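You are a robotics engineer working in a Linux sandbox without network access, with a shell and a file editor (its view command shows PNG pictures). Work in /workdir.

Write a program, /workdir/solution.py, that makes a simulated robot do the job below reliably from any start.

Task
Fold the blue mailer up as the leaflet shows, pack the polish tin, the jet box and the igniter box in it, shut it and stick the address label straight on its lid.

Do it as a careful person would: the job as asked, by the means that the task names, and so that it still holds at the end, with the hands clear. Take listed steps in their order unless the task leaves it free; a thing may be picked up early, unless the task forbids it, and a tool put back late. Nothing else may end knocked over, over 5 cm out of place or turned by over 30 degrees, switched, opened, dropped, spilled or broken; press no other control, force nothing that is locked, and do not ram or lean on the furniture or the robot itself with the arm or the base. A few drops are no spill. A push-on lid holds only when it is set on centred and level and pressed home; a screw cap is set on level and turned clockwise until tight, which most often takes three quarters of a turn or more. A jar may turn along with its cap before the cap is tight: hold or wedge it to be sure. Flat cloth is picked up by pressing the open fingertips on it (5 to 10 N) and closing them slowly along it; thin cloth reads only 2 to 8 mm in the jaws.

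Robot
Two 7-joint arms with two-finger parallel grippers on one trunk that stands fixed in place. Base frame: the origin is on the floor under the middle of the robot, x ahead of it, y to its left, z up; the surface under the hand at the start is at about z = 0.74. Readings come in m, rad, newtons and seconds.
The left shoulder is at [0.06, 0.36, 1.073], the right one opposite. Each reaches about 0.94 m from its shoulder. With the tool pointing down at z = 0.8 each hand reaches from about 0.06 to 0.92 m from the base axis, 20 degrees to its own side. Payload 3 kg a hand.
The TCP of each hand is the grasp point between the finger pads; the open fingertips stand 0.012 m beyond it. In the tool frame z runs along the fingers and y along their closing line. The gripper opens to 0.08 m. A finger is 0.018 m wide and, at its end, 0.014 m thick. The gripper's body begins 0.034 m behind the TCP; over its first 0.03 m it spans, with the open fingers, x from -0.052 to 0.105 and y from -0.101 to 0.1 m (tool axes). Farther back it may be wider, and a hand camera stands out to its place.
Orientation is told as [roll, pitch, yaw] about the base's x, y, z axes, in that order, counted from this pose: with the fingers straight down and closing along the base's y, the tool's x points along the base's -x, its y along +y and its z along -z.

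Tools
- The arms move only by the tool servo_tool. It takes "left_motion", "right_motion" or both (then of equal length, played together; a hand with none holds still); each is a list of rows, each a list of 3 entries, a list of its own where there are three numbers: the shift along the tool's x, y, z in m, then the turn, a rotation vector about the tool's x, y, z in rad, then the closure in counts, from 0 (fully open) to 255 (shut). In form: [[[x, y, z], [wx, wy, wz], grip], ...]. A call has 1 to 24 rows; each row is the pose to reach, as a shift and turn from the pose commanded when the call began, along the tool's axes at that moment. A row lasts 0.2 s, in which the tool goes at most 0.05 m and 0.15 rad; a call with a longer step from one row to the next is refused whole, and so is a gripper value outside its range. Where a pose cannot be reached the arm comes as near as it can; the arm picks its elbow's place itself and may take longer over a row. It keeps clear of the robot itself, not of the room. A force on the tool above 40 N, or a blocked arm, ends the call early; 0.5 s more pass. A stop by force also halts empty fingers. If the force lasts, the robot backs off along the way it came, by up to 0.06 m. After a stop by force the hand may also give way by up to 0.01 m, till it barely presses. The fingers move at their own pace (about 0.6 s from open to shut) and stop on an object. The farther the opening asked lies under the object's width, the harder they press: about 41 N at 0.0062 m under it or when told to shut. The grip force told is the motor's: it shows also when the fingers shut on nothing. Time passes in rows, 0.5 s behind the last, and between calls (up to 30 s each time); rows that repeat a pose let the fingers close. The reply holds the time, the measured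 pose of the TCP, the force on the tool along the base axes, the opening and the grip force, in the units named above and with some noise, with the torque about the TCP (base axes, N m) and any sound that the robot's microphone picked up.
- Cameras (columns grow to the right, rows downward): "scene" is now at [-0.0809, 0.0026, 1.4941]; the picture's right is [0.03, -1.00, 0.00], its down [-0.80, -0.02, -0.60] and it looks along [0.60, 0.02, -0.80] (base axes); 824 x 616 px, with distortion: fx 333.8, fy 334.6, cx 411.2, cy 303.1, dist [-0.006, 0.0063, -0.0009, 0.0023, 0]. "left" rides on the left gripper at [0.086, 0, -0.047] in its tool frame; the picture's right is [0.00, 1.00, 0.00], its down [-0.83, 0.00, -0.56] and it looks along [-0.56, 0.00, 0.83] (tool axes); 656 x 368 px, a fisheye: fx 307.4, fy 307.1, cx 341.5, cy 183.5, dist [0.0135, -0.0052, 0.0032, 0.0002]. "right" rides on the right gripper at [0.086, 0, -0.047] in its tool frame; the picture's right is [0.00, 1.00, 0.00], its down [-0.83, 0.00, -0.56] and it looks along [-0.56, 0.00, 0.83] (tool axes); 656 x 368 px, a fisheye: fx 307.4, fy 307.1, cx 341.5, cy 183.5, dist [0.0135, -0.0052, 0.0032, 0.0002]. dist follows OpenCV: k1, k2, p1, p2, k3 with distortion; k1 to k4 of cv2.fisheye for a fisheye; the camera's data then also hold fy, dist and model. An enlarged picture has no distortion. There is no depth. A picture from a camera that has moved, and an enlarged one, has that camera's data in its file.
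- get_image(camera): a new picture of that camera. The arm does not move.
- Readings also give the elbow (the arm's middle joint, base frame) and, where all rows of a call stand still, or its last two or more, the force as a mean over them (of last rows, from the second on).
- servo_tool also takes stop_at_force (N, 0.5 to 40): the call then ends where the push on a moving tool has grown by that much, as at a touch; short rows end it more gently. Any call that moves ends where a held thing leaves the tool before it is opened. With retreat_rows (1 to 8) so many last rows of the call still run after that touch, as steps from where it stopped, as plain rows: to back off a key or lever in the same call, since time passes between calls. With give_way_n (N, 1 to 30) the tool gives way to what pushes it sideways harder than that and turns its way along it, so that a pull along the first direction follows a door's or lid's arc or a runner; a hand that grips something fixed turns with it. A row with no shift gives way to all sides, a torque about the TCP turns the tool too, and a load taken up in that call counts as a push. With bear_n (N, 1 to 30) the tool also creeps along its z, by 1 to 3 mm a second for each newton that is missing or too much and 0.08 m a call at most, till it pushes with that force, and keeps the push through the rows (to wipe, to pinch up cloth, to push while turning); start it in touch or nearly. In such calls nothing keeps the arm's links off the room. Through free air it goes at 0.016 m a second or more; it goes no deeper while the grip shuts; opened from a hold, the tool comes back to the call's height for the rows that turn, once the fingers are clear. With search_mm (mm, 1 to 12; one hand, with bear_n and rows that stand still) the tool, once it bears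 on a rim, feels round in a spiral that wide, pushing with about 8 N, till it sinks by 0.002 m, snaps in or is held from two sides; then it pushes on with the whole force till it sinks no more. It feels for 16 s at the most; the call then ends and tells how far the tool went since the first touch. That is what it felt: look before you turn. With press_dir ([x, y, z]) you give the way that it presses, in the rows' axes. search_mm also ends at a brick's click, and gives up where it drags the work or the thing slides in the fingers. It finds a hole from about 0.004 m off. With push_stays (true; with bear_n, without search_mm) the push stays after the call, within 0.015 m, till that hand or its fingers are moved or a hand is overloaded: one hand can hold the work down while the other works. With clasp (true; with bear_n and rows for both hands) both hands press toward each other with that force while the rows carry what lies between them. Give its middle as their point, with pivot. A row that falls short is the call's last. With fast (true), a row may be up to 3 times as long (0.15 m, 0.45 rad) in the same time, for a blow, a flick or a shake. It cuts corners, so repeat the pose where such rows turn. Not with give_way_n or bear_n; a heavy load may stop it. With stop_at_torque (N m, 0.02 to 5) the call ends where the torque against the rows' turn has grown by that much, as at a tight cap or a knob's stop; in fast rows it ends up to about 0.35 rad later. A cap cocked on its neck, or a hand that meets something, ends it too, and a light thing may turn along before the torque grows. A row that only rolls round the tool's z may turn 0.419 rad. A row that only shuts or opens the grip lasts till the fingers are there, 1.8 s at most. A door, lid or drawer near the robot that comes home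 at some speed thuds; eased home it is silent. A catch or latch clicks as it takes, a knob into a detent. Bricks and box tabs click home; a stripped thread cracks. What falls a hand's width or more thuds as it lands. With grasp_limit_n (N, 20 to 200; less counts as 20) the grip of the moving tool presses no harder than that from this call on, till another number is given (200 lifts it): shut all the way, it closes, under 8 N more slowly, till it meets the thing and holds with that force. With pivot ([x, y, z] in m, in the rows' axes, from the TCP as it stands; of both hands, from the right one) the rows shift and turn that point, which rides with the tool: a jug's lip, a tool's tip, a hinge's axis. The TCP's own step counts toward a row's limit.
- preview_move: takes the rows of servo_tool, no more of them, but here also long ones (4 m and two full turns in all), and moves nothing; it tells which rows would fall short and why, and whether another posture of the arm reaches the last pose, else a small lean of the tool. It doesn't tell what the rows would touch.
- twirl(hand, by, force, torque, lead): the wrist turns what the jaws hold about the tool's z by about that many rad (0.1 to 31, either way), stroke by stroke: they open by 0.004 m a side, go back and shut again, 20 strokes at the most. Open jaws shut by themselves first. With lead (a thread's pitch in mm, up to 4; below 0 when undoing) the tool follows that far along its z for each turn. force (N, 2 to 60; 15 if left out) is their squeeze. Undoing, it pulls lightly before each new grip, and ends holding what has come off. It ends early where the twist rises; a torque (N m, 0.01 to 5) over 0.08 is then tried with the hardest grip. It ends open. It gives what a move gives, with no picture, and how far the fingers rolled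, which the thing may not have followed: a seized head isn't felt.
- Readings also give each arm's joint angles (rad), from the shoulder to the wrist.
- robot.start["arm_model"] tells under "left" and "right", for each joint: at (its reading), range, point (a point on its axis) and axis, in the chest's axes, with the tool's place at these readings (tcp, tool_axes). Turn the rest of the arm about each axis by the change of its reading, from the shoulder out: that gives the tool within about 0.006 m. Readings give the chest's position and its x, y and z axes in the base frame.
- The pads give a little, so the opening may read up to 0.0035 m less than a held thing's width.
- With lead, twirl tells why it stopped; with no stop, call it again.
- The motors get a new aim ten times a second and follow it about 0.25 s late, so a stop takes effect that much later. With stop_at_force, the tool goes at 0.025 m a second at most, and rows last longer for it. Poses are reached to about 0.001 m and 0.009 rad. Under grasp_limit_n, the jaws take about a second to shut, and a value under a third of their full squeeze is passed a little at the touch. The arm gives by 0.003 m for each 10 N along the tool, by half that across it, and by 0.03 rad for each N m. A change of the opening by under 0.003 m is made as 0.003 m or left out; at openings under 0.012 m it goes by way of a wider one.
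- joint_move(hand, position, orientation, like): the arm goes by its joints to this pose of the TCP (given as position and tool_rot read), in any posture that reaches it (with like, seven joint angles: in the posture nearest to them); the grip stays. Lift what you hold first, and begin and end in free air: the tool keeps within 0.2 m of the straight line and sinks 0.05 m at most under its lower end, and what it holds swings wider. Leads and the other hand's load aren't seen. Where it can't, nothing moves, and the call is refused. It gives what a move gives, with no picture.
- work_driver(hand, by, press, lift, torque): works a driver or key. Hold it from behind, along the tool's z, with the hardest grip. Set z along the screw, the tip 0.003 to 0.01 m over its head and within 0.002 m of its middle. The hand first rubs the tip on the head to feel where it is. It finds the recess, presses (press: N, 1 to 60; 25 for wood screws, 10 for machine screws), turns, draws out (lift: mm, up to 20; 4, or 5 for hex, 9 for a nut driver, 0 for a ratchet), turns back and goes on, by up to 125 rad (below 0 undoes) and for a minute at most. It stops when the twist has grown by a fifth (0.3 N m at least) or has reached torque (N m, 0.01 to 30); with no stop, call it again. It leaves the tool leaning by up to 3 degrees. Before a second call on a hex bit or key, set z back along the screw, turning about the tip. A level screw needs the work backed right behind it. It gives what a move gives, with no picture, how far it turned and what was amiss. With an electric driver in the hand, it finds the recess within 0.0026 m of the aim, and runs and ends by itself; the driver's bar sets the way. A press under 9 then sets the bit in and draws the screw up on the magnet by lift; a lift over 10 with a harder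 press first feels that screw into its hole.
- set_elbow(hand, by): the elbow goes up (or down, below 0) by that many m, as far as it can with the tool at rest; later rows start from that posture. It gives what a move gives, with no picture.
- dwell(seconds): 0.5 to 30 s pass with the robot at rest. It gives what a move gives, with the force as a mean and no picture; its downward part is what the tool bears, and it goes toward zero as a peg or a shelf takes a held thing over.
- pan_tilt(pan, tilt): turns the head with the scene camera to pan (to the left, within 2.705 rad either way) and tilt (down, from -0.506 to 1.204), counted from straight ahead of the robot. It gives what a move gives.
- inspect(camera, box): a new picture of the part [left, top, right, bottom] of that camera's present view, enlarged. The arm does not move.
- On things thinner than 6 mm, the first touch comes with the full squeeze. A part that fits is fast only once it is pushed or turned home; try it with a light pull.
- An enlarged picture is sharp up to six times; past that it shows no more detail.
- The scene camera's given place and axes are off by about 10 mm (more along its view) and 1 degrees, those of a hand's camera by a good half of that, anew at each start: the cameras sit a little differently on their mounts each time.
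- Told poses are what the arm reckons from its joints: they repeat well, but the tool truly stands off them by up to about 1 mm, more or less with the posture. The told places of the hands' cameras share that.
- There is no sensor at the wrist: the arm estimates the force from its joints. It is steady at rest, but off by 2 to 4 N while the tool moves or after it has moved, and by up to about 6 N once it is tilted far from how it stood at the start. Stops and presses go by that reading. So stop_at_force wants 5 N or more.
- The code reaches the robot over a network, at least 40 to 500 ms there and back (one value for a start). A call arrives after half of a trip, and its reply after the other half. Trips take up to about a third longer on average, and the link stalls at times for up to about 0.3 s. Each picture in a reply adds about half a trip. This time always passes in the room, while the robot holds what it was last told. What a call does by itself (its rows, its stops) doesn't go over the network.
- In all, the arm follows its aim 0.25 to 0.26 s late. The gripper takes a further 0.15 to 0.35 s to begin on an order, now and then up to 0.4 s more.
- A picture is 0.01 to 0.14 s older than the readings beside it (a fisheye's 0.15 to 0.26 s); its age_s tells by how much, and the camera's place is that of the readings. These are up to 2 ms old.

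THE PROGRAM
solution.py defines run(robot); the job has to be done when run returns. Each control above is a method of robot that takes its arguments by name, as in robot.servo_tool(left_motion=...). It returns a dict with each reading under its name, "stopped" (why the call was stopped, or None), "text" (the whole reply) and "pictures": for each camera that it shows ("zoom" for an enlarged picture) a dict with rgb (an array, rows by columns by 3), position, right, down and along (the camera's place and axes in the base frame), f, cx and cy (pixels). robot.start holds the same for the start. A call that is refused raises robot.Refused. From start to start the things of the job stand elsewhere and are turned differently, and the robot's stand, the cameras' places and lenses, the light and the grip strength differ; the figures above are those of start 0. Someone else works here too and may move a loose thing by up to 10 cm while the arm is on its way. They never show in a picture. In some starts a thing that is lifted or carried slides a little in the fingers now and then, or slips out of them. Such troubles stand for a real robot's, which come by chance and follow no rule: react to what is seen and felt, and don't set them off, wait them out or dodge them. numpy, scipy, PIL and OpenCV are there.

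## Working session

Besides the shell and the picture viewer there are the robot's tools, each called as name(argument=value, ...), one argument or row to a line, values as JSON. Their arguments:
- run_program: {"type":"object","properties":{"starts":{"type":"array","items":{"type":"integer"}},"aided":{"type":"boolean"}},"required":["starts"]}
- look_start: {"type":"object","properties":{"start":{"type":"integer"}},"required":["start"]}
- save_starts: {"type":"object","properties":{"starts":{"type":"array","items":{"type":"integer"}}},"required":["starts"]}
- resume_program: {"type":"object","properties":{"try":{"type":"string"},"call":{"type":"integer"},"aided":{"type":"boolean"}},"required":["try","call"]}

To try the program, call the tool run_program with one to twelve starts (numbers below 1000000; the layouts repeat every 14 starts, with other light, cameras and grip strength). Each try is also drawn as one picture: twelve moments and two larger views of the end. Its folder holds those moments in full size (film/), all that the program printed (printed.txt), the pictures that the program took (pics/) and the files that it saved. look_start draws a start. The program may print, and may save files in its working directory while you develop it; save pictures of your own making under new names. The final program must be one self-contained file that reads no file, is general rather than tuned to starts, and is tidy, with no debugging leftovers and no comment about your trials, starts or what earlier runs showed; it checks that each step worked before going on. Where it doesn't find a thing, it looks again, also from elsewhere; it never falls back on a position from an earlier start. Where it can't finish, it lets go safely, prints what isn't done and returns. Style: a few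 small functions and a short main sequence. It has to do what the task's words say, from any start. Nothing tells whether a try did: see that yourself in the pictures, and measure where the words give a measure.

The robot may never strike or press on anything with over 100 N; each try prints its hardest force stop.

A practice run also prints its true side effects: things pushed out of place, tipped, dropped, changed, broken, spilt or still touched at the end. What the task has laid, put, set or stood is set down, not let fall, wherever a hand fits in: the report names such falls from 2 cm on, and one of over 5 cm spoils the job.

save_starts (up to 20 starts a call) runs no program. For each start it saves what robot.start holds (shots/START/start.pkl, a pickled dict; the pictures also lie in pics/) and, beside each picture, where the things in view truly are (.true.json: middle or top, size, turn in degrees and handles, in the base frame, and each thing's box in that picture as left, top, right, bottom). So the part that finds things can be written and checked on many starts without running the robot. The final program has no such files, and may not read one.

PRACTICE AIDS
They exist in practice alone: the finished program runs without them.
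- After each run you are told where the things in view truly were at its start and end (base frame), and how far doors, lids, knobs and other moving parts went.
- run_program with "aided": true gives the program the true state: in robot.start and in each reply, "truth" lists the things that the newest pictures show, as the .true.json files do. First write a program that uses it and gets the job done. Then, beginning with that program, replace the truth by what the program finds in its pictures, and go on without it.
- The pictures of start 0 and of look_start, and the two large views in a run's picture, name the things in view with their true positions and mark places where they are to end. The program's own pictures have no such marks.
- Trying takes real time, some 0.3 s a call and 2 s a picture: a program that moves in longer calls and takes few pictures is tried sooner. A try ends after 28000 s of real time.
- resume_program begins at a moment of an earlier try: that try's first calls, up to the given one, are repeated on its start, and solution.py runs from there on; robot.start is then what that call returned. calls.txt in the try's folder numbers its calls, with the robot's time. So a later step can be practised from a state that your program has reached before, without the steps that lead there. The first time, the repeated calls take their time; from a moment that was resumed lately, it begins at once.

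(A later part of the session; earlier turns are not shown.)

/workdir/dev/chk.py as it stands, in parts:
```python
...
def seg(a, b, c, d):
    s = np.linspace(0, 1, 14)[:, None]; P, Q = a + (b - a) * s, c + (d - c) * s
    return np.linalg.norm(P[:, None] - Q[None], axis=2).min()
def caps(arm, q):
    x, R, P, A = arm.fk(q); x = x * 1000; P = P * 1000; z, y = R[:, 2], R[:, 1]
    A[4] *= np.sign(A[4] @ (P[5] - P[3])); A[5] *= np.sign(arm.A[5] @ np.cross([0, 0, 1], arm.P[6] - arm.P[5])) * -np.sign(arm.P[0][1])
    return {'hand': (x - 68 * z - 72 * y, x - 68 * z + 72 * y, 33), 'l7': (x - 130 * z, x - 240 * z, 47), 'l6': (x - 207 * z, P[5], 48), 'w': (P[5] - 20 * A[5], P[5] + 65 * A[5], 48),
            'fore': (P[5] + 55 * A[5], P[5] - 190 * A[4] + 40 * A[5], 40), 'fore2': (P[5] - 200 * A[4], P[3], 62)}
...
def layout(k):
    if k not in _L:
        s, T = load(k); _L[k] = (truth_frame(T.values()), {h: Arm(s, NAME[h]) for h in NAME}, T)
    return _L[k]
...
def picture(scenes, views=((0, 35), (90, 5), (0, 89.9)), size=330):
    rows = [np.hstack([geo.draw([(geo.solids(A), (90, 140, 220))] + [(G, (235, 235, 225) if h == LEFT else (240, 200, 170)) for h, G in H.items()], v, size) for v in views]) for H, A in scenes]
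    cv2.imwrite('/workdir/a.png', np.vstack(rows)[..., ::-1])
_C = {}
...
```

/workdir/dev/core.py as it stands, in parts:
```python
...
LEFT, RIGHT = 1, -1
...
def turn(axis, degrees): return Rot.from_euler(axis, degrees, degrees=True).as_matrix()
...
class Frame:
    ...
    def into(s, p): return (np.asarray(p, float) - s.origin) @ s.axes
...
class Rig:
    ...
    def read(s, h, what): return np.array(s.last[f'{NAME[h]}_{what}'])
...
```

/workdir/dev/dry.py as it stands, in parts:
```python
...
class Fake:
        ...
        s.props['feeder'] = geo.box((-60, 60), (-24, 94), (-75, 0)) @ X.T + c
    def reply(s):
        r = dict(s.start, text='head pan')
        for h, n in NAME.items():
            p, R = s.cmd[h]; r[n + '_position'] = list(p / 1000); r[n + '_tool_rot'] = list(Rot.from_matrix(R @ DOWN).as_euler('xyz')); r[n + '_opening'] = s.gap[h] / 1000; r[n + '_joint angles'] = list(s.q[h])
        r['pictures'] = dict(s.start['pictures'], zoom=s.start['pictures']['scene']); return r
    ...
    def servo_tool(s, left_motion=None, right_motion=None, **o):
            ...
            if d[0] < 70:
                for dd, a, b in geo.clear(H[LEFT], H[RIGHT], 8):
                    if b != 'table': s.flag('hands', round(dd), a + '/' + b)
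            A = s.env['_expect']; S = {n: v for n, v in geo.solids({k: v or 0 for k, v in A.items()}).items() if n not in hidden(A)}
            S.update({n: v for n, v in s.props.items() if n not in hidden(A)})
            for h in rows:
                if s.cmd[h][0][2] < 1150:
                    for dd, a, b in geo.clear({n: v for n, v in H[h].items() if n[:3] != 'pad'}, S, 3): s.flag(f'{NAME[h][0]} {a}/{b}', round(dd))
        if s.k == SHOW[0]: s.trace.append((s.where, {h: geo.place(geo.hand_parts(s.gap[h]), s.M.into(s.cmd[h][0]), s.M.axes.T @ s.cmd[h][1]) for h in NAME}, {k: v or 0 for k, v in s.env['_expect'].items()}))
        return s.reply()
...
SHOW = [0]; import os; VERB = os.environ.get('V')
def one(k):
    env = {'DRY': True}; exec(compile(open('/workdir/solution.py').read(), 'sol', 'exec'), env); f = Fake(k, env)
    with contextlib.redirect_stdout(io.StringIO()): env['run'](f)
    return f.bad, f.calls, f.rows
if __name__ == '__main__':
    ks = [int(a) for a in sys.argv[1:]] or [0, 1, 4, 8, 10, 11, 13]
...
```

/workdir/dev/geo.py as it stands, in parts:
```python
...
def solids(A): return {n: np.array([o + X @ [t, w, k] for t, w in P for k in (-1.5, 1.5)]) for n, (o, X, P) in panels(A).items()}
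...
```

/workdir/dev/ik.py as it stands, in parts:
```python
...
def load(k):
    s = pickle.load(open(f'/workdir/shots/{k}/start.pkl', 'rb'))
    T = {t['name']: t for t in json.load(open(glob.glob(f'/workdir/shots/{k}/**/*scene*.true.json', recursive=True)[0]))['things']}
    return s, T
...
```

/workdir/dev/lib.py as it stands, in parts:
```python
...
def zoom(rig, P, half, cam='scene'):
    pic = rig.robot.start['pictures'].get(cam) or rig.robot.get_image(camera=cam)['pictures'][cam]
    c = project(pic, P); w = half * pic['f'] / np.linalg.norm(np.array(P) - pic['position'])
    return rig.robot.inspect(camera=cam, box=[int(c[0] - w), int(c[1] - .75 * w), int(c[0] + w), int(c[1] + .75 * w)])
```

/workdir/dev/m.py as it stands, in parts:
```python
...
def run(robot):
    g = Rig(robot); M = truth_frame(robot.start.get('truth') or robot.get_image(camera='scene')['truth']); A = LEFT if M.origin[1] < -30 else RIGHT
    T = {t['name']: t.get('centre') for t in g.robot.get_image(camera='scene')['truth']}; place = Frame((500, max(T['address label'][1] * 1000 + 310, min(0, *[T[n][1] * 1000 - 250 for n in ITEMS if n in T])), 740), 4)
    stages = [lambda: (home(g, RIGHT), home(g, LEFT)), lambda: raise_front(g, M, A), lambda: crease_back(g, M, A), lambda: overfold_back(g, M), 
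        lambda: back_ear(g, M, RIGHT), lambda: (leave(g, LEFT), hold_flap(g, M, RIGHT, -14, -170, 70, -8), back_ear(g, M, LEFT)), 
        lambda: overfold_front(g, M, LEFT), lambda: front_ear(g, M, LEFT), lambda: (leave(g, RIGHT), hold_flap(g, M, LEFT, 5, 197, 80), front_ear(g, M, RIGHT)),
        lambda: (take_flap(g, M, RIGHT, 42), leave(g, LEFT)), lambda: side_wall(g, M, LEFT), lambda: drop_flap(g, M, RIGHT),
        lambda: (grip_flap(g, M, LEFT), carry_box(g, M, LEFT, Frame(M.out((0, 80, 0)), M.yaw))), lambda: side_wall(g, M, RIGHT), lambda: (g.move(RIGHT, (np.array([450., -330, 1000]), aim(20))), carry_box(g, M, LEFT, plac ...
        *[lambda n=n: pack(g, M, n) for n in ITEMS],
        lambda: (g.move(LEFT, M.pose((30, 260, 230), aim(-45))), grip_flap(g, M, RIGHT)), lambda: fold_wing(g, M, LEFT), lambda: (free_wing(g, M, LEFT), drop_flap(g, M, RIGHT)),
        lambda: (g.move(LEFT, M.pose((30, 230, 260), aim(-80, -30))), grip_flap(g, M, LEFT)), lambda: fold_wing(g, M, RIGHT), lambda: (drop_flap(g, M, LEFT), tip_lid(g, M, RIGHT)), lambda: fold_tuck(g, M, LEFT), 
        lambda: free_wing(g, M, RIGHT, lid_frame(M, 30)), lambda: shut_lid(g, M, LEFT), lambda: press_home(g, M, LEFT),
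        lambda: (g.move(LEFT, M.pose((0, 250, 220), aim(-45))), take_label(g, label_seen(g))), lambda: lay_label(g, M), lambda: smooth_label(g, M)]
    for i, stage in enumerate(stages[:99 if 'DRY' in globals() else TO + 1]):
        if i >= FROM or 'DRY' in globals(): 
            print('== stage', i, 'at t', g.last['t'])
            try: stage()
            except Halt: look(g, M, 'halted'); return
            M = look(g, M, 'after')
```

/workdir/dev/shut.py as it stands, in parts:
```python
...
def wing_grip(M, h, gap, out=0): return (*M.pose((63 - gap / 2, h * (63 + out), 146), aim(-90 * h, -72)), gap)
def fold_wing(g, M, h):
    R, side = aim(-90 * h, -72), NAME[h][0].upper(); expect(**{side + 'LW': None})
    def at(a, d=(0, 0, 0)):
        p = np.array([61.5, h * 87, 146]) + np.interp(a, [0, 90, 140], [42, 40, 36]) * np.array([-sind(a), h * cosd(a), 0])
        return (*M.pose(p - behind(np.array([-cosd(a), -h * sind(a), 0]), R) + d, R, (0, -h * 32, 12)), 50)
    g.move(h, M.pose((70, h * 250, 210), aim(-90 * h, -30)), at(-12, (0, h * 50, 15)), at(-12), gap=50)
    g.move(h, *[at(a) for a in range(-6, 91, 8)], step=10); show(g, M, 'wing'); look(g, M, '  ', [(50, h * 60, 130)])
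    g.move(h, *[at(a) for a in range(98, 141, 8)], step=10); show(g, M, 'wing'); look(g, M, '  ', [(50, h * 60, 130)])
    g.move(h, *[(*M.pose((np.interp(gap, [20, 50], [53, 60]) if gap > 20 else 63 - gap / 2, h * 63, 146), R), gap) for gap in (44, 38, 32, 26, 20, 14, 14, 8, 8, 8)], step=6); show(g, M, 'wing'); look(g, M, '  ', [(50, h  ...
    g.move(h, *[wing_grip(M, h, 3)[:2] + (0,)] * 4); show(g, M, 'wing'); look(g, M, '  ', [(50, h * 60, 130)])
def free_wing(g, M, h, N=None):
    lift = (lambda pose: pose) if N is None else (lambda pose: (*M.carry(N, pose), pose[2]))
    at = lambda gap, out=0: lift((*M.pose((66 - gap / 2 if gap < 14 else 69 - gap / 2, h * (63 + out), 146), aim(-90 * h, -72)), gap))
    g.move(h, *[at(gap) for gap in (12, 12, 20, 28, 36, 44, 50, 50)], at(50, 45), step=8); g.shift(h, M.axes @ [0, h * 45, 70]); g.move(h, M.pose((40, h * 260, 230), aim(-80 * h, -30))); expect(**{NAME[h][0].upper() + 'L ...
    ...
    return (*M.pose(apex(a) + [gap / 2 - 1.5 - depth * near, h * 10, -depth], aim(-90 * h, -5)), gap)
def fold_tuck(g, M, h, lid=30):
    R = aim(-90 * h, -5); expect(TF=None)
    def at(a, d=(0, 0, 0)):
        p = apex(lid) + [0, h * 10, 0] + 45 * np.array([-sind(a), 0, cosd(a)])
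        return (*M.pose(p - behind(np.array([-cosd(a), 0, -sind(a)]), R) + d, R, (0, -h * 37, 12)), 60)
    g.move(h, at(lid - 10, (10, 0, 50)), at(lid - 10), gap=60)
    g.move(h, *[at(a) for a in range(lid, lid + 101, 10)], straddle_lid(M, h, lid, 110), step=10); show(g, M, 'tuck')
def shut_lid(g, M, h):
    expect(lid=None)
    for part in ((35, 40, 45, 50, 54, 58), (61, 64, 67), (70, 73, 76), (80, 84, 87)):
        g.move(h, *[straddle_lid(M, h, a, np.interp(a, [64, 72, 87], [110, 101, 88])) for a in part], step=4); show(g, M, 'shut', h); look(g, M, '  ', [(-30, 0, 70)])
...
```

```bash
cd /workdir && cat > dev/t.py <<'E'
import sys; sys.path.insert(0,'dev')
exec(open('dev/chk.py').read())
M, arms, T = layout(1)
qr=np.array([ 0.197,0.757,0.091,1.77,0.072,1.009,-2.882])
for ql in ([-0.079,0.576,0.766,2.016,0.01,0.658,-0.986],[-0.075,0.611,0.757,1.92,0.014,0.757,-0.99],[-0.073,0.616,0.756,1.904,0.012,0.77,-0.99]):
    C={LEFT:caps(arms[LEFT],np.array(ql)),RIGHT:caps(arms[RIGHT],qr)}
    print(sorted((round(seg(*a[:2],*b[:2])-a[2]-b[2]),n+'/'+m) for n,a in C[LEFT].items() for m,b in C[RIGHT].items())[:4])
for h in C:
    for n,a in C[h].items(): print(h,n,M.into(np.array(a[:2])).round().tolist())
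E
python3 dev/t.py; grep -h "joint angles" -r runs/081_start9/*.txt | head -3; ls runs/081_start9 runs/081_start9/pics | head -20
```

```text
[(46, 'hand/w'), (55, 'l7/w'), (63, 'hand/fore'), (73, 'l7/fore')]
[(42, 'hand/w'), (50, 'l7/w'), (59, 'hand/fore'), (68, 'l7/fore')]
[(40, 'hand/w'), (49, 'l7/w'), (57, 'hand/fore'), (67, 'l7/fore')]
1 hand [[-28.0, 93.0, 242.0], [112.0, 93.0, 209.0]]
1 l7 [[55.0, 114.0, 282.0], [79.0, 151.0, 383.0]]
1 l6 [[72.0, 140.0, 353.0], [-3.0, 186.0, 354.0]]
1 w [[6.0, 201.0, 345.0], [-34.0, 134.0, 380.0]]
1 fore [[-29.0, 142.0, 376.0], [-106.0, 269.0, 496.0]]
1 fore2 [[-91.0, 306.0, 486.0], [-235.0, 429.0, 556.0]]
-1 hand [[116.0, 8.0, 80.0], [116.0, -136.0, 80.0]]
-1 l7 [[140.0, -64.0, 137.0], [184.0, -64.0, 238.0]]
-1 l6 [[171.0, -64.0, 207.0], [93.0, -87.0, 241.0]]
-1 w [[98.0, -106.0, 239.0], [78.0, -24.0, 248.0]]
-1 fore [[80.0, -34.0, 247.0], [-18.0, -90.0, 400.0]]
-1 fore2 [[-14.0, -131.0, 404.0], [-179.0, -188.0, 506.0]]
runs/081_start9:
calls.txt
film
film.png
pics
printed.txt
solution.py

runs/081_start9/pics:
000_left.json
000_left.png
000_right.json
000_right.png
000_scene.json
000_scene.png
001_scene.json
001_scene.png
004_zoom.json
004_zoom.png
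005_zoom.json
```

```bash
cd /workdir && ./mk dev/fold.py dev/pack.py dev/shut.py dev/label.py dev/m.py && cat > dev/zones.py <<'E'
import sys; sys.argv=['x']
exec(open('/workdir/dev/dry.py').read().split("if __name__")[0])
SHOW[0]=9
env={'DRY':True}; exec(compile(open('/workdir/solution.py').read(),'sol','exec'),env); f=Fake(9,env)
with contextlib.redirect_stdout(io.StringIO()): env['run'](f)
groups=[['raise_front','crease_back'],['overfold_back','back_ear','hold_flap','overfold_front','front_ear','take_flap'],['side_wall'],['fold_wing','free_wing','tip_lid','fold_tuck','shut_lid','lay_label','smooth_label','grip_flap','drop_flap']]
ims=[]
for G in groups:
    im=np.full((640,800,3),255,np.uint8); px=lambda P:np.round(np.column_stack([400-P[:,1],400-P[:,0]])).astype(np.int32)
    for zmax,col in ((82,(255,220,180)),(30,(255,120,100))):
        for where,H,A in f.trace:
            if not any(n in where for n in G): continue
            for h in H:
                for n,v in H[h].items():
                    lo=v[v[:,2]<zmax]; hi=v[v[:,2]>=zmax]
                    if not len(lo): continue
                    P=np.vstack([lo]+[a+(hi-a)*((zmax-a[2])/(hi[:,2]-a[2]))[:,None] for a in lo if len(hi)])
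                    cv2.fillConvexPoly(im,cv2.convexHull(px(P)),col)
    for n,v in geo.solids({}).items(): cv2.polylines(im,[cv2.convexHull(px(v))],True,(0,0,200))
    for t in range(-400,401,50):
        cv2.line(im,(400+t,0),(400+t,640),(200,200,200)); cv2.line(im,(0,400+t),(800,400+t),(200,200,200)); cv2.putText(im,str(-t),(400+t,12),0,.35,(0,0,0)); cv2.putText(im,str(-t),(0,400+t),0,.35,(0,0,0))
    ims.append(im)
cv2.imwrite('/workdir/a.png',np.vstack([np.hstack(ims[:2]),np.hstack(ims[2:])])[...,::-1])
print(load(8)[1]['mailer leaflet'], load(12)[1]['mailer leaflet'])
E
python3 dev/zones.py; grep -n "after\|stage" runs/081_start9/printed.txt | cut -c1-150 | paste - - | cut -c1-170
```

```text
{'name': 'mailer leaflet', 'centre': [0.867, -0.156, 0.873], 'size': [0.42, 0.193, 0.265], 'yaw': -93.0, 'tilt': 0, 'foot_top_z': [0.74, 1.005], 'box': [345, 115, 487, 223]} {'name': 'mailer leaflet', 'centre': [0.903, 0.069, 0.873], 'size': [0.42, 0.193, 0.265], 'yaw': -82.0, 'tilt': 0, 'foot_top_z': [0.74, 1.005], 'box': [327, 130, 473, 238]}
1:== stage 0 at t 0.0	2:after [0. 0. 1.] y0 t0
3:== stage 1 at t 3.8	9:after [ 4. -1.  1.] y1 t0 FW=33.3
10:== stage 2 at t 28.3	13:after (left lid wing at 27.5) [-34.  -1.   2.] y2 t0 FW=49.6
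14:== stage 3 at t 62.8	18:after [0. 0. 2.] y0 t0 BW=64.2 FW=49.6 LIW=0.6
19:== stage 4 at t 91.0	21:after [ 1. -1.  2.] y0 t0 LIW=0.6 RBE=95.8
22:== stage 5 at t 107.0	25:after [0. 1. 2.] y0 t0 LBE=94.3 RBE=95.7 RIW=1.0 RWT=-0.9
26:== stage 6 at t 134.1	30:after [1. 0. 2.] y0 t0 FW=82.0 LBE=94.3 LFE=-10.0 RBE=95.7 RFE=-10.0 RIW=1.0 RWT=-0.9
31:== stage 7 at t 148.6	39:after [ 1. -1.  2.] y-1 t0 FW=82.3 LBE=92.5 LFE=92.2 RBE=95.7 RFE=-10.0 RIW=1.0 RWT=-0.9
40:== stage 8 at t 171.7	49:after [1. 0. 2.] y1 t0 FW=82.6 LBE=92.4 LFE=92.1 LIW=0.6 RBE=94.0 RFE=91.8 RWT=-0.8
50:== stage 9 at t 202.2	53:after (lid at 88.8) [-1.  0.  1.] y0 t0 LBE=92.4 LFE=92.1 lid=2.5 RBE=94.0
54:== stage 10 at t 218.9	66:after (lid at 89.3) [0. 0. 2.] y0 t0 LBE=89.5 LFE=89.5 LIW=91.0 LOW=89.5 LWT=88.3 lid=0.6 RBE=93.9 TF=0.6
67:== stage 11 at t 255.9	68:after (lid at 89.3) [-1. -1.  1.] y0 t0 FW=87.9 LBE=89.5 LFE=89.5 LIW=91.0 LOW=89.6 LWT=88.3
69:== stage 12 at t 262.6	71:after [-1. 81.  2.] y0 t0 BW=89.1 LBE=89.5 LFE=89.5 LIW=91.1 LOW=89.6 LWT=88.3 lid=1.2
72:== stage 13 at t 274.0	84:after (lid at 90.7) [3. 1. 2.] y0 t0 LWT=88.0 lid=1.1 RBE=89.6 RFE=89.5 RIW=89.5 ROW=89.6 RWT=89.8 TF=-0.9
85:== stage 14 at t 309.9	86:after [ -3. -84.   2.] y4 t0 BW=90.0 LBE=89.5 LFE=89.5 LIW=91.3 LOW=89.6 LWT=88.0 lid=0.9 TF=-0.8
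87:== stage 15 at t 316.8	88:after (lid at 90.1) [3. 1. 1.] y0 t0 LBE=89.5 LFE=89.5 LIW=91.3 LOW=89.6 LWT=88.0 TF=-0.7
89:== stage 16 at t 322.7	97:after [0. 0. 1.] y0 t0 BW=90.0 FW=89.4 LBE=89.5 LFE=89.5 LIW=91.3 LOW=89.6 LWT=88.0 TF=-0.7
98:== stage 17 at t 343.7	106:after [0. 0. 1.] y0 t0 BW=90.0 FW=89.4 LFE=89.5 LIW=91.3 LWT=88.0 RWT=89.8 TF=-0.7
107:== stage 18 at t 369.7	115:after [0. 0. 1.] y0 t0 BW=90.0 FW=89.4 LBE=89.5 LFE=89.5 LIW=91.3 LOW=89.6 LWT=88.0 TF=-0.7
116:== stage 19 at t 392.2	118:after [0. 0. 2.] y0 t0 BW=90.0 RBE=89.5 RFE=89.5 RIW=89.6 ROW=89.6 RWT=89.8
119:== stage 20 at t 401.8	128:after [0. 1. 2.] y0 t0 BW=90.1 LBE=89.5 LFE=89.5 LIW=91.4 LLW=172.0 LOW=89.6 LWT=88.0 TF=0.7
129:== stage 21 at t 417.8	130:after (left lid wing at 100.8) [0. 0. 1.] y0 t0 LBE=89.5 LFE=89.5 LIW=91.4 LLW=99.5 LOW=89.6 LWT=87.9 RWT=89.7
131:== stage 22 at t 431.7	133:after [ 1. -0.  2.] y0 t0 BW=90.1 LBE=89.5 LFE=89.5 LIW=91.4 LLW=99.5 LOW=89.6 LWT=87.9
134:== stage 23 at t 440.6	143:after [0. 0. 2.] y0 t0 BW=90.2 LLW=99.5 RBE=89.5 RFE=89.5 RIW=89.7 RLW=172.0 ROW=89.6 RWT=89.6 TF=0.8
144:== stage 24 at t 456.9	146:after [6. 4. 3.] y-3 t1 BW=91.2 FW=89.5 lid=28.1 RBE=89.6 RFE=89.5 RIW=89.8 RLW=172.0 ROW=89.6 RWT=89.5
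147:== stage 25 at t 465.3	149:after (lid at 105.4) [ 1. -2.  2.] y0 t0 LLW=99.4 LWT=87.7 lid=28.8 RBE=89.6 RFE=89.5 RIW=89.8 RLW=172.0 ROW=89.6 RWT=89.5 TF=110.1
150:== stage 26 at t 472.3	151:after [0. 1. 1.] y-1 t0 BW=91.2 FW=89.5 LIW=91.7 LLW=99.4 LOW=89.6 LWT=87.7 lid=28.8 RLW=103.4 RWT=89.5 TF=110.5
152:== stage 27 at t 480.6	161:after [1. 0. 1.] y0 t0 BW=91.1 FW=89.4 LFE=89.5 LIW=91.9 LLW=99.4 LOW=89.6 LWT=87.4 lid=80.5 RLW=103.2 TF=97.7
162:== stage 28 at t 490.4	164:after [0. 0. 1.] y0 t0 BW=90.6 FW=89.8 LFE=89.5 LIW=92.1 LLW=99.4 LWT=87.2 lid=91.5 RLW=103.2 RWT=89.1 TF=88.1
165:== stage 29 at t 496.4	174:after [0. 0. 1.] y0 t0 BW=90.6 FW=89.8 LFE=89.5 LIW=92.1 LLW=99.4 LOW=89.6 LWT=87.2 lid=91.5 TF=88.1
175:== stage 30 at t 516.9	195:after [0. 0. 1.] y0 t0 BW=90.7 FW=89.7 LLW=99.3 LWT=87.2 lid=91.5 RIW=90.2 RLW=103.2 ROW=89.6 RWT=89.1 TF=88.1
196:== stage 31 at t 547.6	205:after [0. 0. 1.] y0 t0 BW=90.7 LFE=89.5 LIW=92.2 LLW=99.3 LOW=89.6 LWT=87.2 lid=91.5 RFE=89.5 RIW=90.2 RLW=103.2 ROW=89.6 RWT=89.1
```

View /workdir/a.png

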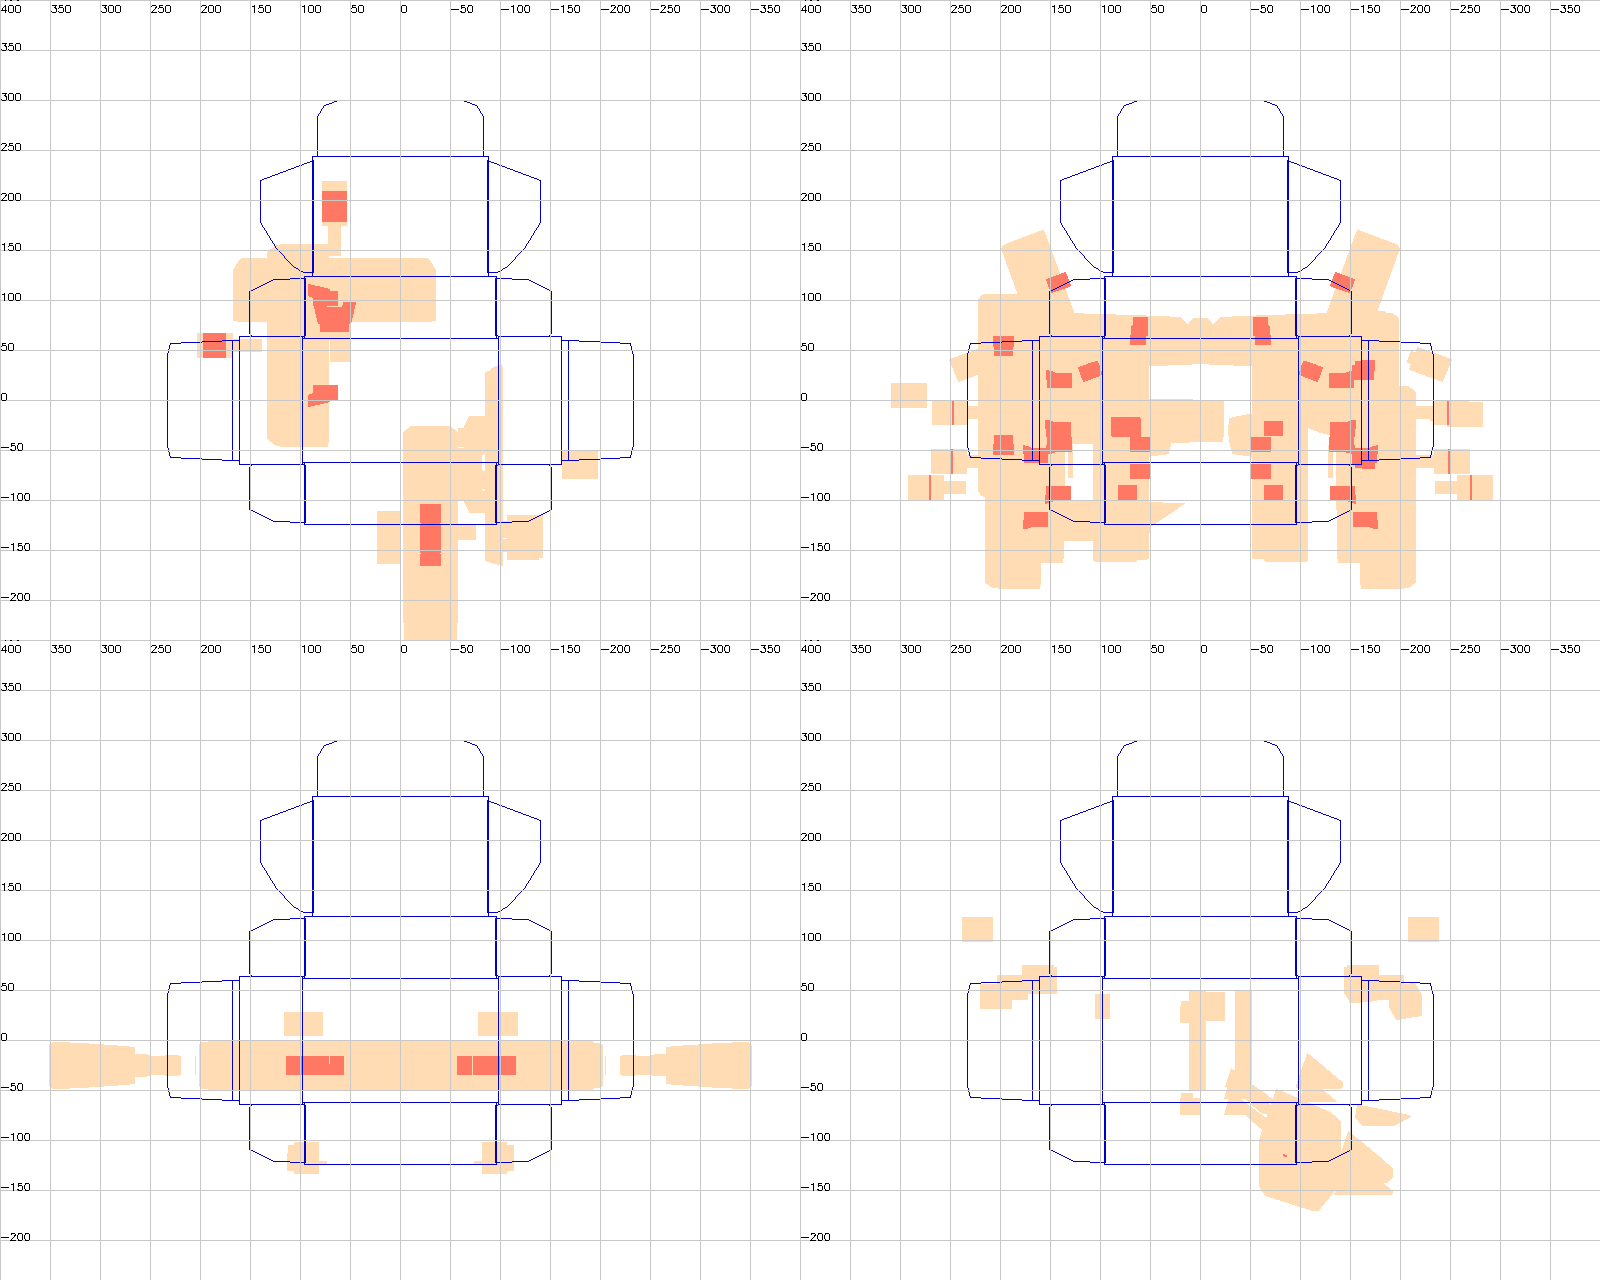

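```bash
cd /workdir && python3 - <<'E'
s=open('dev/dry.py').read()
s=s.replace("""        if s.k == SHOW[0]: s.trace""","""            if s.k == SHOW[0]: s.trace""")
s=s.replace("""    def reply(s):""","""        t = T.get('mailer leaflet') or dict(centre=list(s.M.origin / 1000 + [.48, 0, 0]), yaw=-90); c = s.M.into(np.array([*t['centre'][:2], .74]) * 1000); X = turn('z', t['yaw'] - s.M.yaw)
        s.props['leaflet'] = np.vstack([geo.box((-210, 210), (-96, 96), (0,)), geo.box((-210, 210), (38,), (265,))]) @ X.T + c
        t = T.get('spares board') or dict(centre=np.array(T['igniter box']['centre']) + [.008, 0, 0], yaw=T['igniter box']['yaw']); c = s.M.into(np.array([*t['centre'][:2], .74]) * 1000)
        s.props['board'] = geo.box((-65, 65), (-125, 125), (0, 9)) @ turn('z', t['yaw'] - s.M.yaw).T + c
    def reply(s):""",1)
open('dev/dry.py','w').write(s)
s=open('dev/zones.py').read()
s=s.replace("((82,(255,220,180)),(30,(255,120,100)))","((78,(255,220,180)),(29,(255,120,100)))").replace("print(load(8)[1]['mailer leaflet'], load(12)[1]['mailer leaflet'])","")
open('dev/zones.py','w').write(s)
E
python3 dev/zones.py
```

```text
(no output)
```

View /workdir/a.png

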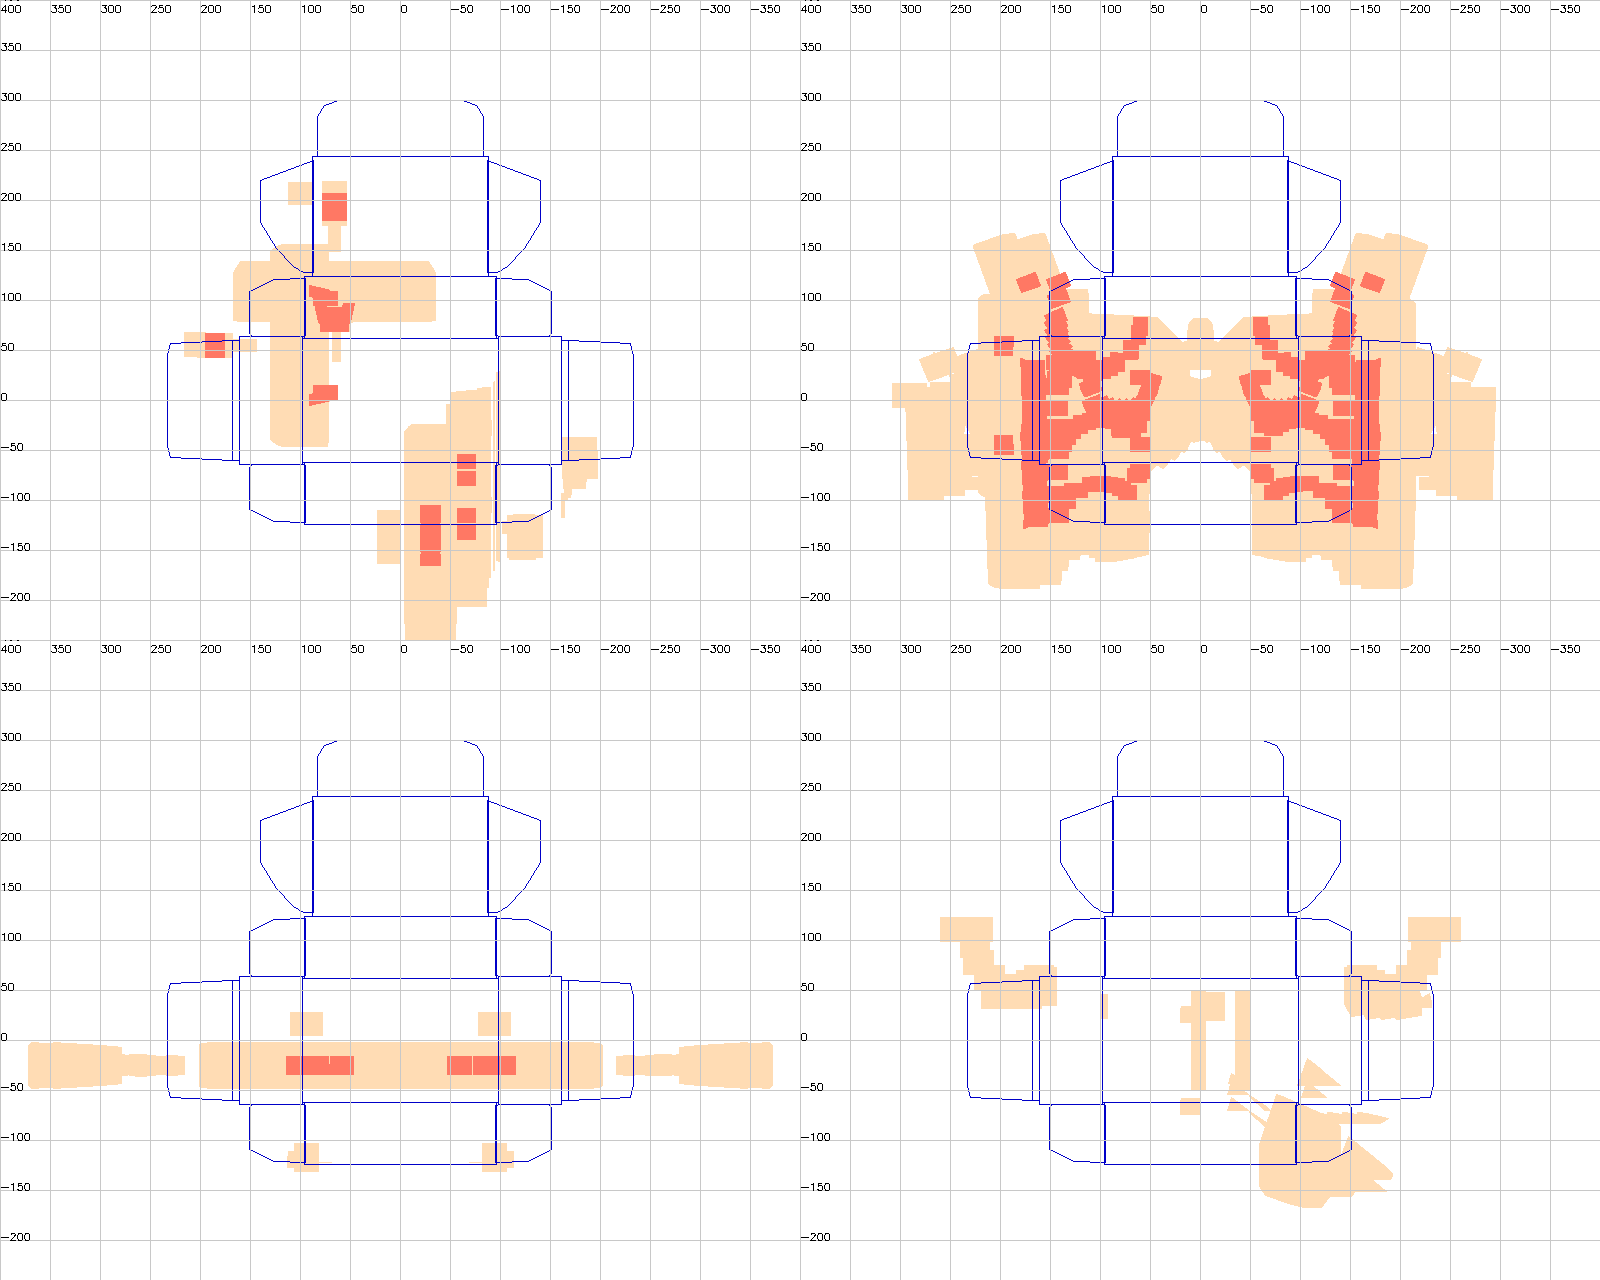

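```bash
cd /workdir && for r in 081_start7 081_start9; do sed -n '/stage 6 /,/stage 7 /p;/stage 10 /,/stage 11 /p;/stage 13 /,/stage 14 /p' runs/$r/printed.txt | cut -c1-200; done; sed -n '/stage 1 /,/stage 3 /p' runs/081_start7/printed.txt | cut -c1-200
```

```text
== stage 6 at t 114.2
over l F[-6.3  2.8 27.1] e[ 1.  -1.  11.4] o0.0 r F[-0.4  0.6 22.7] e[ 0.5  0.2 -0.1] o70.3
   [ 1. -0.  1.] y0 t0 FW=147.3 LBE=90.1 LFE=-21.1 RBE=89.6 RFE=-21.2 RIW=1.0 RWT=-0.9
rest [ 1. -0.  2.] y0 t0 FW=79.7 LBE=90.1 LFE=-7.7 RBE=89.6 RFE=-7.7 RIW=1.0 RWT=-0.9
after [ 1. -0.  2.] y0 t0 FW=79.7 LBE=90.1 LFE=-7.7 RBE=89.6 RFE=-7.7 RIW=1.0 RWT=-0.9
== stage 7 at t 126.6
== stage 10 at t 184.8
STOPPED stopped in row 13 (left hand): the force on the tool passed its limit at 44 N (the readings are from after the stop); the commanded pose is now the measured one ('left', array([472.,  99., 819
halted (lid at 88.8) [-0. -2.  1.] y0 t0 FW=80.5 LBE=90.1 LFE=90.8 LIW=11.6 LOW=86.2 LWT=78.0 lid=2.7
== stage 6 at t 134.1
over l F[-5.9 -1.1 29.5] e[ 2.1 -1.5 11.7] o0.0 r F[-1.9 -1.4 22.7] e[0.5 0.1 0. ] o69.9
   [ 1. -1.  1.] y0 t0 FW=148.1 LBE=94.3 LFE=-23.8 RBE=95.7 RFE=-23.8 RIW=0.9 RWT=-0.8
rest [1. 0. 2.] y0 t0 FW=82.0 LBE=94.3 LFE=-10.0 RBE=95.7 RFE=-10.0 RIW=1.0 RWT=-0.9
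after [1. 0. 2.] y0 t0 FW=82.0 LBE=94.3 LFE=-10.0 RBE=95.7 RFE=-10.0 RIW=1.0 RWT=-0.9
== stage 7 at t 148.6
== stage 10 at t 218.9
deep l F[ 0.  -1.7  3.4] e[0.7 0.1 0.1] o31.2 r F[ 0.4 -0.6  6.1] e[ 1.6 -0.2  3.5] o2.7
   [0. 0. 1.] y0 t0 BW=87.2 FW=84.0 LBE=90.7 LFE=89.3 LIW=63.4 LOW=88.6 LWT=88.2 lid=2.8
loaded l F[ 0.6 -1.6 12.6] e[ 1.4 -0.9  5.6] o14.4 r F[ 0.7 -1.1  3.4] e[ 1.2 -0.3  3.5] o2.7
   [0. 0. 1.] y0 t0 BW=87.4 FW=83.1 LBE=89.5 LFE=89.5 LIW=100.7 LOW=89.4 LWT=72.5 lid=2.9
shut l F[ 0.9 -6.9 12.5] e[ 2.2 -3.5  5.5] o8.7 r F[1.3 2.7 3.3] e[0.8 1.3 3.6] o2.7
   (lid at 89.3) [1. 2. 1.] y0 t0 FW=83.3 LBE=89.6 LFE=89.6 LIW=107.6 LOW=89.9 LWT=72.5 lid=3.1
NOTE heard: click, click
loose l F[ 0.6  4.  14.2] e[2.2 1.5 5.7] o12.9 r F[-0.2  1.3  4.6] e[0.7 1.2 3.6] o2.7
   [1. 2. 1.] y0 t0 BW=88.0 FW=85.8 LBE=91.0 LFE=91.0 LIW=93.1 LOW=90.5 LWT=86.2 lid=2.3
seated l F[-1.3  4.3 20.8] e[2.3 1.3 8.4] o12.9 r F[-0.6  1.8  4.3] e[0.6 1.1 3.5] o2.7
   [1. 1. 1.] y0 t0 BW=88.1 FW=86.2 LBE=91.0 LFE=91.0 LIW=90.6 LOW=90.5 LWT=88.7 lid=2.2
after (lid at 89.3) [0. 0. 2.] y0 t0 LBE=89.5 LFE=89.5 LIW=91.0 LOW=89.5 LWT=88.3 lid=0.6 RBE=93.9 TF=0.6
== stage 11 at t 255.9
== stage 13 at t 274.0
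deep l F[ 2.1 -1.1  8.2] e[1.  0.5 2.8] o2.7 r F[0.9 2.1 1.2] e[-0.4  0.4  1.5] o31.9
   [0. 0. 2.] y0 t0 BW=89.1 FW=88.0 lid=0.9 RBE=89.6 RFE=89.6 RIW=51.5 ROW=89.1 RWT=97.9
loaded l F[ 1.8 -0.4  6.9] e[0.5 0.7 2.8] o2.7 r F[-5.3  0.3 23.3] e[ 0.7  2.  11. ] o16.7
   (lid at 89.8) [1. 0. 1.] y0 t0 FW=88.0 lid=1.6 RBE=89.5 RFE=89.5 RIW=89.5 ROW=89.4 RWT=79.1
shut l F[ 1.1 -3.8  8.5] e[0.6 0.1 2.8] o2.7 r F[ 1.   8.9 18.1] e[1.2 4.3 9.9] o8.7
   (lid at 89.8) [ 1. -1.  1.] y0 t0 FW=87.5 lid=1.3 RBE=89.6 RFE=89.6 RIW=108.6 ROW=89.9 RWT=71.6
NOTE heard: click, click
loose l F[ 1.2 -3.5  8.3] e[0.7 0.  2.8] o2.7 r F[-0.6 -5.2 10.1] e[ 0.3 -2.1  5.3] o12.9
   (lid at 89.8) [ 1. -1.  1.] y0 t0 FW=89.0 lid=1.2 RBE=90.4 RFE=90.1 RIW=90.0 ROW=90.4 RWT=90.1
seated l F[ 1.1 -3.2  8.3] e[0.6 0.1 2.8] o2.7 r F[-3.2 -7.6 17.7] e[ 0.4 -1.8  8.3] o12.9
   (lid at 89.8) [ 1. -1.  1.] y0 t0 FW=89.1 lid=1.2 RBE=90.9 RFE=90.9 RIW=89.4 ROW=90.5 RWT=90.1
after (lid at 90.7) [3. 1. 2.] y0 t0 LWT=88.0 lid=1.1 RBE=89.6 RFE=89.5 RIW=89.5 ROW=89.6 RWT=89.8 TF=-0.9
== stage 14 at t 309.9
== stage 1 at t 3.2
hold l F[-4.8 -0.4 21.1] e[0. 0. 0.] o79.8
in r F[-9.8 -3.   2.5] e[-3.7 -1.1  0.2] o0.0
edge found at -3.263941669655935
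down r F[-13.8  -5.4  11.6] e[-4.3 -0.9  4. ] o0.0
  at 72 r 63.2 N 9.3 P 4.5 Fv 2.4
after [4. 0. 1.] y1 t0 FW=32.2
== stage 2 at t 24.2
pinched l F[ 2.8 -2.5 20.8] e[2.7 0.6 0. ] o80.1 r F[-2.2  0.9 -0.2] e[-0.4 -0.6  0. ] o2.8
hold l F[-4.5  2.1 18. ] e[0. 0. 0.] o0.0
after (left lid wing at 28.7) [51. -1.  2.] y1 t0 FW=51.1
== stage 3 at t 53.5
```

```bash
cd /workdir && python3 - <<'E'
import glob,json
from PIL import Image
seen=set()
for f in sorted(glob.glob('runs/0[5-8]*/pics/*zoom.png')):
    j=json.load(open(f[:-4]+'.json')); k=(Image.open(f).size, round(j['f']/100))
    if k not in seen: seen.add(k); print(f,k,j['f'])
print(j)
print(json.load(open('runs/081_start9/pics/000_left.json')))
import pickle
s=pickle.load(open('shots/0/start.pkl','rb')); print({k:(v if k!='rgb' else v.shape) for k,v in s['pictures']['left'].items()}); print([k for k in s])
E
ls runs/081_start9/pics | grep -v json | grep -v zoom | tr '\n' ' '
```

```text
runs/050_start0/pics/019_zoom.png ((824, 613), 28) 2846.4
runs/078_start0/pics/346_zoom.png ((824, 613), 36) 3629.4
runs/078_start0/pics/358_zoom.png ((824, 613), 35) 3480.3
runs/079_start0/pics/359_zoom.png ((824, 613), 33) 3308.8
runs/081_start1/pics/004_zoom.png ((824, 613), 29) 2867.0
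runs/081_start7/pics/004_zoom.png ((824, 613), 32) 3174.6
runs/081_start9/pics/004_zoom.png ((824, 613), 30) 3018.7
runs/081_start9/pics/334_zoom.png ((824, 613), 38) 3819.3
runs/081_start9/pics/340_zoom.png ((824, 613), 37) 3690.9
{'position': [-0.0779, -0.0057, 1.4981], 'right': [-0.066, -0.9978, 0.0], 'down': [-0.7679, 0.0508, -0.6385], 'along': [0.6372, -0.0422, -0.7696], 'f': 3022.1, 'cx': 584.9, 'cy': 588.5, 'age_s': 0.038}
{'position': [0.3779, 0.3016, 1.0831], 'right': [-0.0012, 1.0, -0.0002], 'down': [0.8272, 0.0011, 0.562], 'along': [0.562, 0.0005, -0.8272], 'f': 307.4, 'cx': 341.5, 'cy': 183.5, 'fy': 307.1, 'dist': [0.0135, -0.0052, 0.0032, 0.0002], 'model': 'fisheye', 'age_s': 0.156}
{'position': array([0.4541, 0.4351, 1.1401]), 'right': array([-6.e-04,  1.e+00,  2.e-03]), 'down': array([ 8.276e-01, -7.000e-04,  5.614e-01]), 'along': array([ 0.5614,  0.002 , -0.8276]), 'f': 307.4, 'cx': 341.5, 'cy': 183.5, 'fy': 307.1, 'dist': array([ 0.0135, -0.0052,  0.0032,  0.0002]), 'model': 'fisheye', 'age_s': 0.236, 'rgb': (368, 656, 3)}
['stopped', 'text', 't', 'left_position', 'left_tool_rot', 'left_force', 'left_moment', 'left_opening', 'left_grip_force', 'left_joint angles', 'left_elbow', 'right_position', 'right_tool_rot', 'right_force', 'right_moment', 'right_opening', 'right_grip_force', 'right_joint angles', 'right_elbow', 'chest position', 'chest axes', 'head pan, tilt', 'pictures', 'arm_model']
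000_left.png 000_right.png 000_scene.png 001_scene.png 214_left.png 223_left.png 227_left.png 237_left.png 241_left.png 250_left.png 330_scene.png 335_right.png 338_right.png 341_right.png 347_right.png 351_right.png 354_right.png 359_right.png 363_right.png 366_right.png 369_right.png 397_right.png 
```

```bash
cd /workdir && ls runs/081_start9/pics/*zoom.png | wc -l; ./mont 081_start9 'pics/*zoom.png' 3 640 0,8,14,22,36,48,56,66,90
```

```text
110
runs/081_start9 9 (1920, 1428)
```

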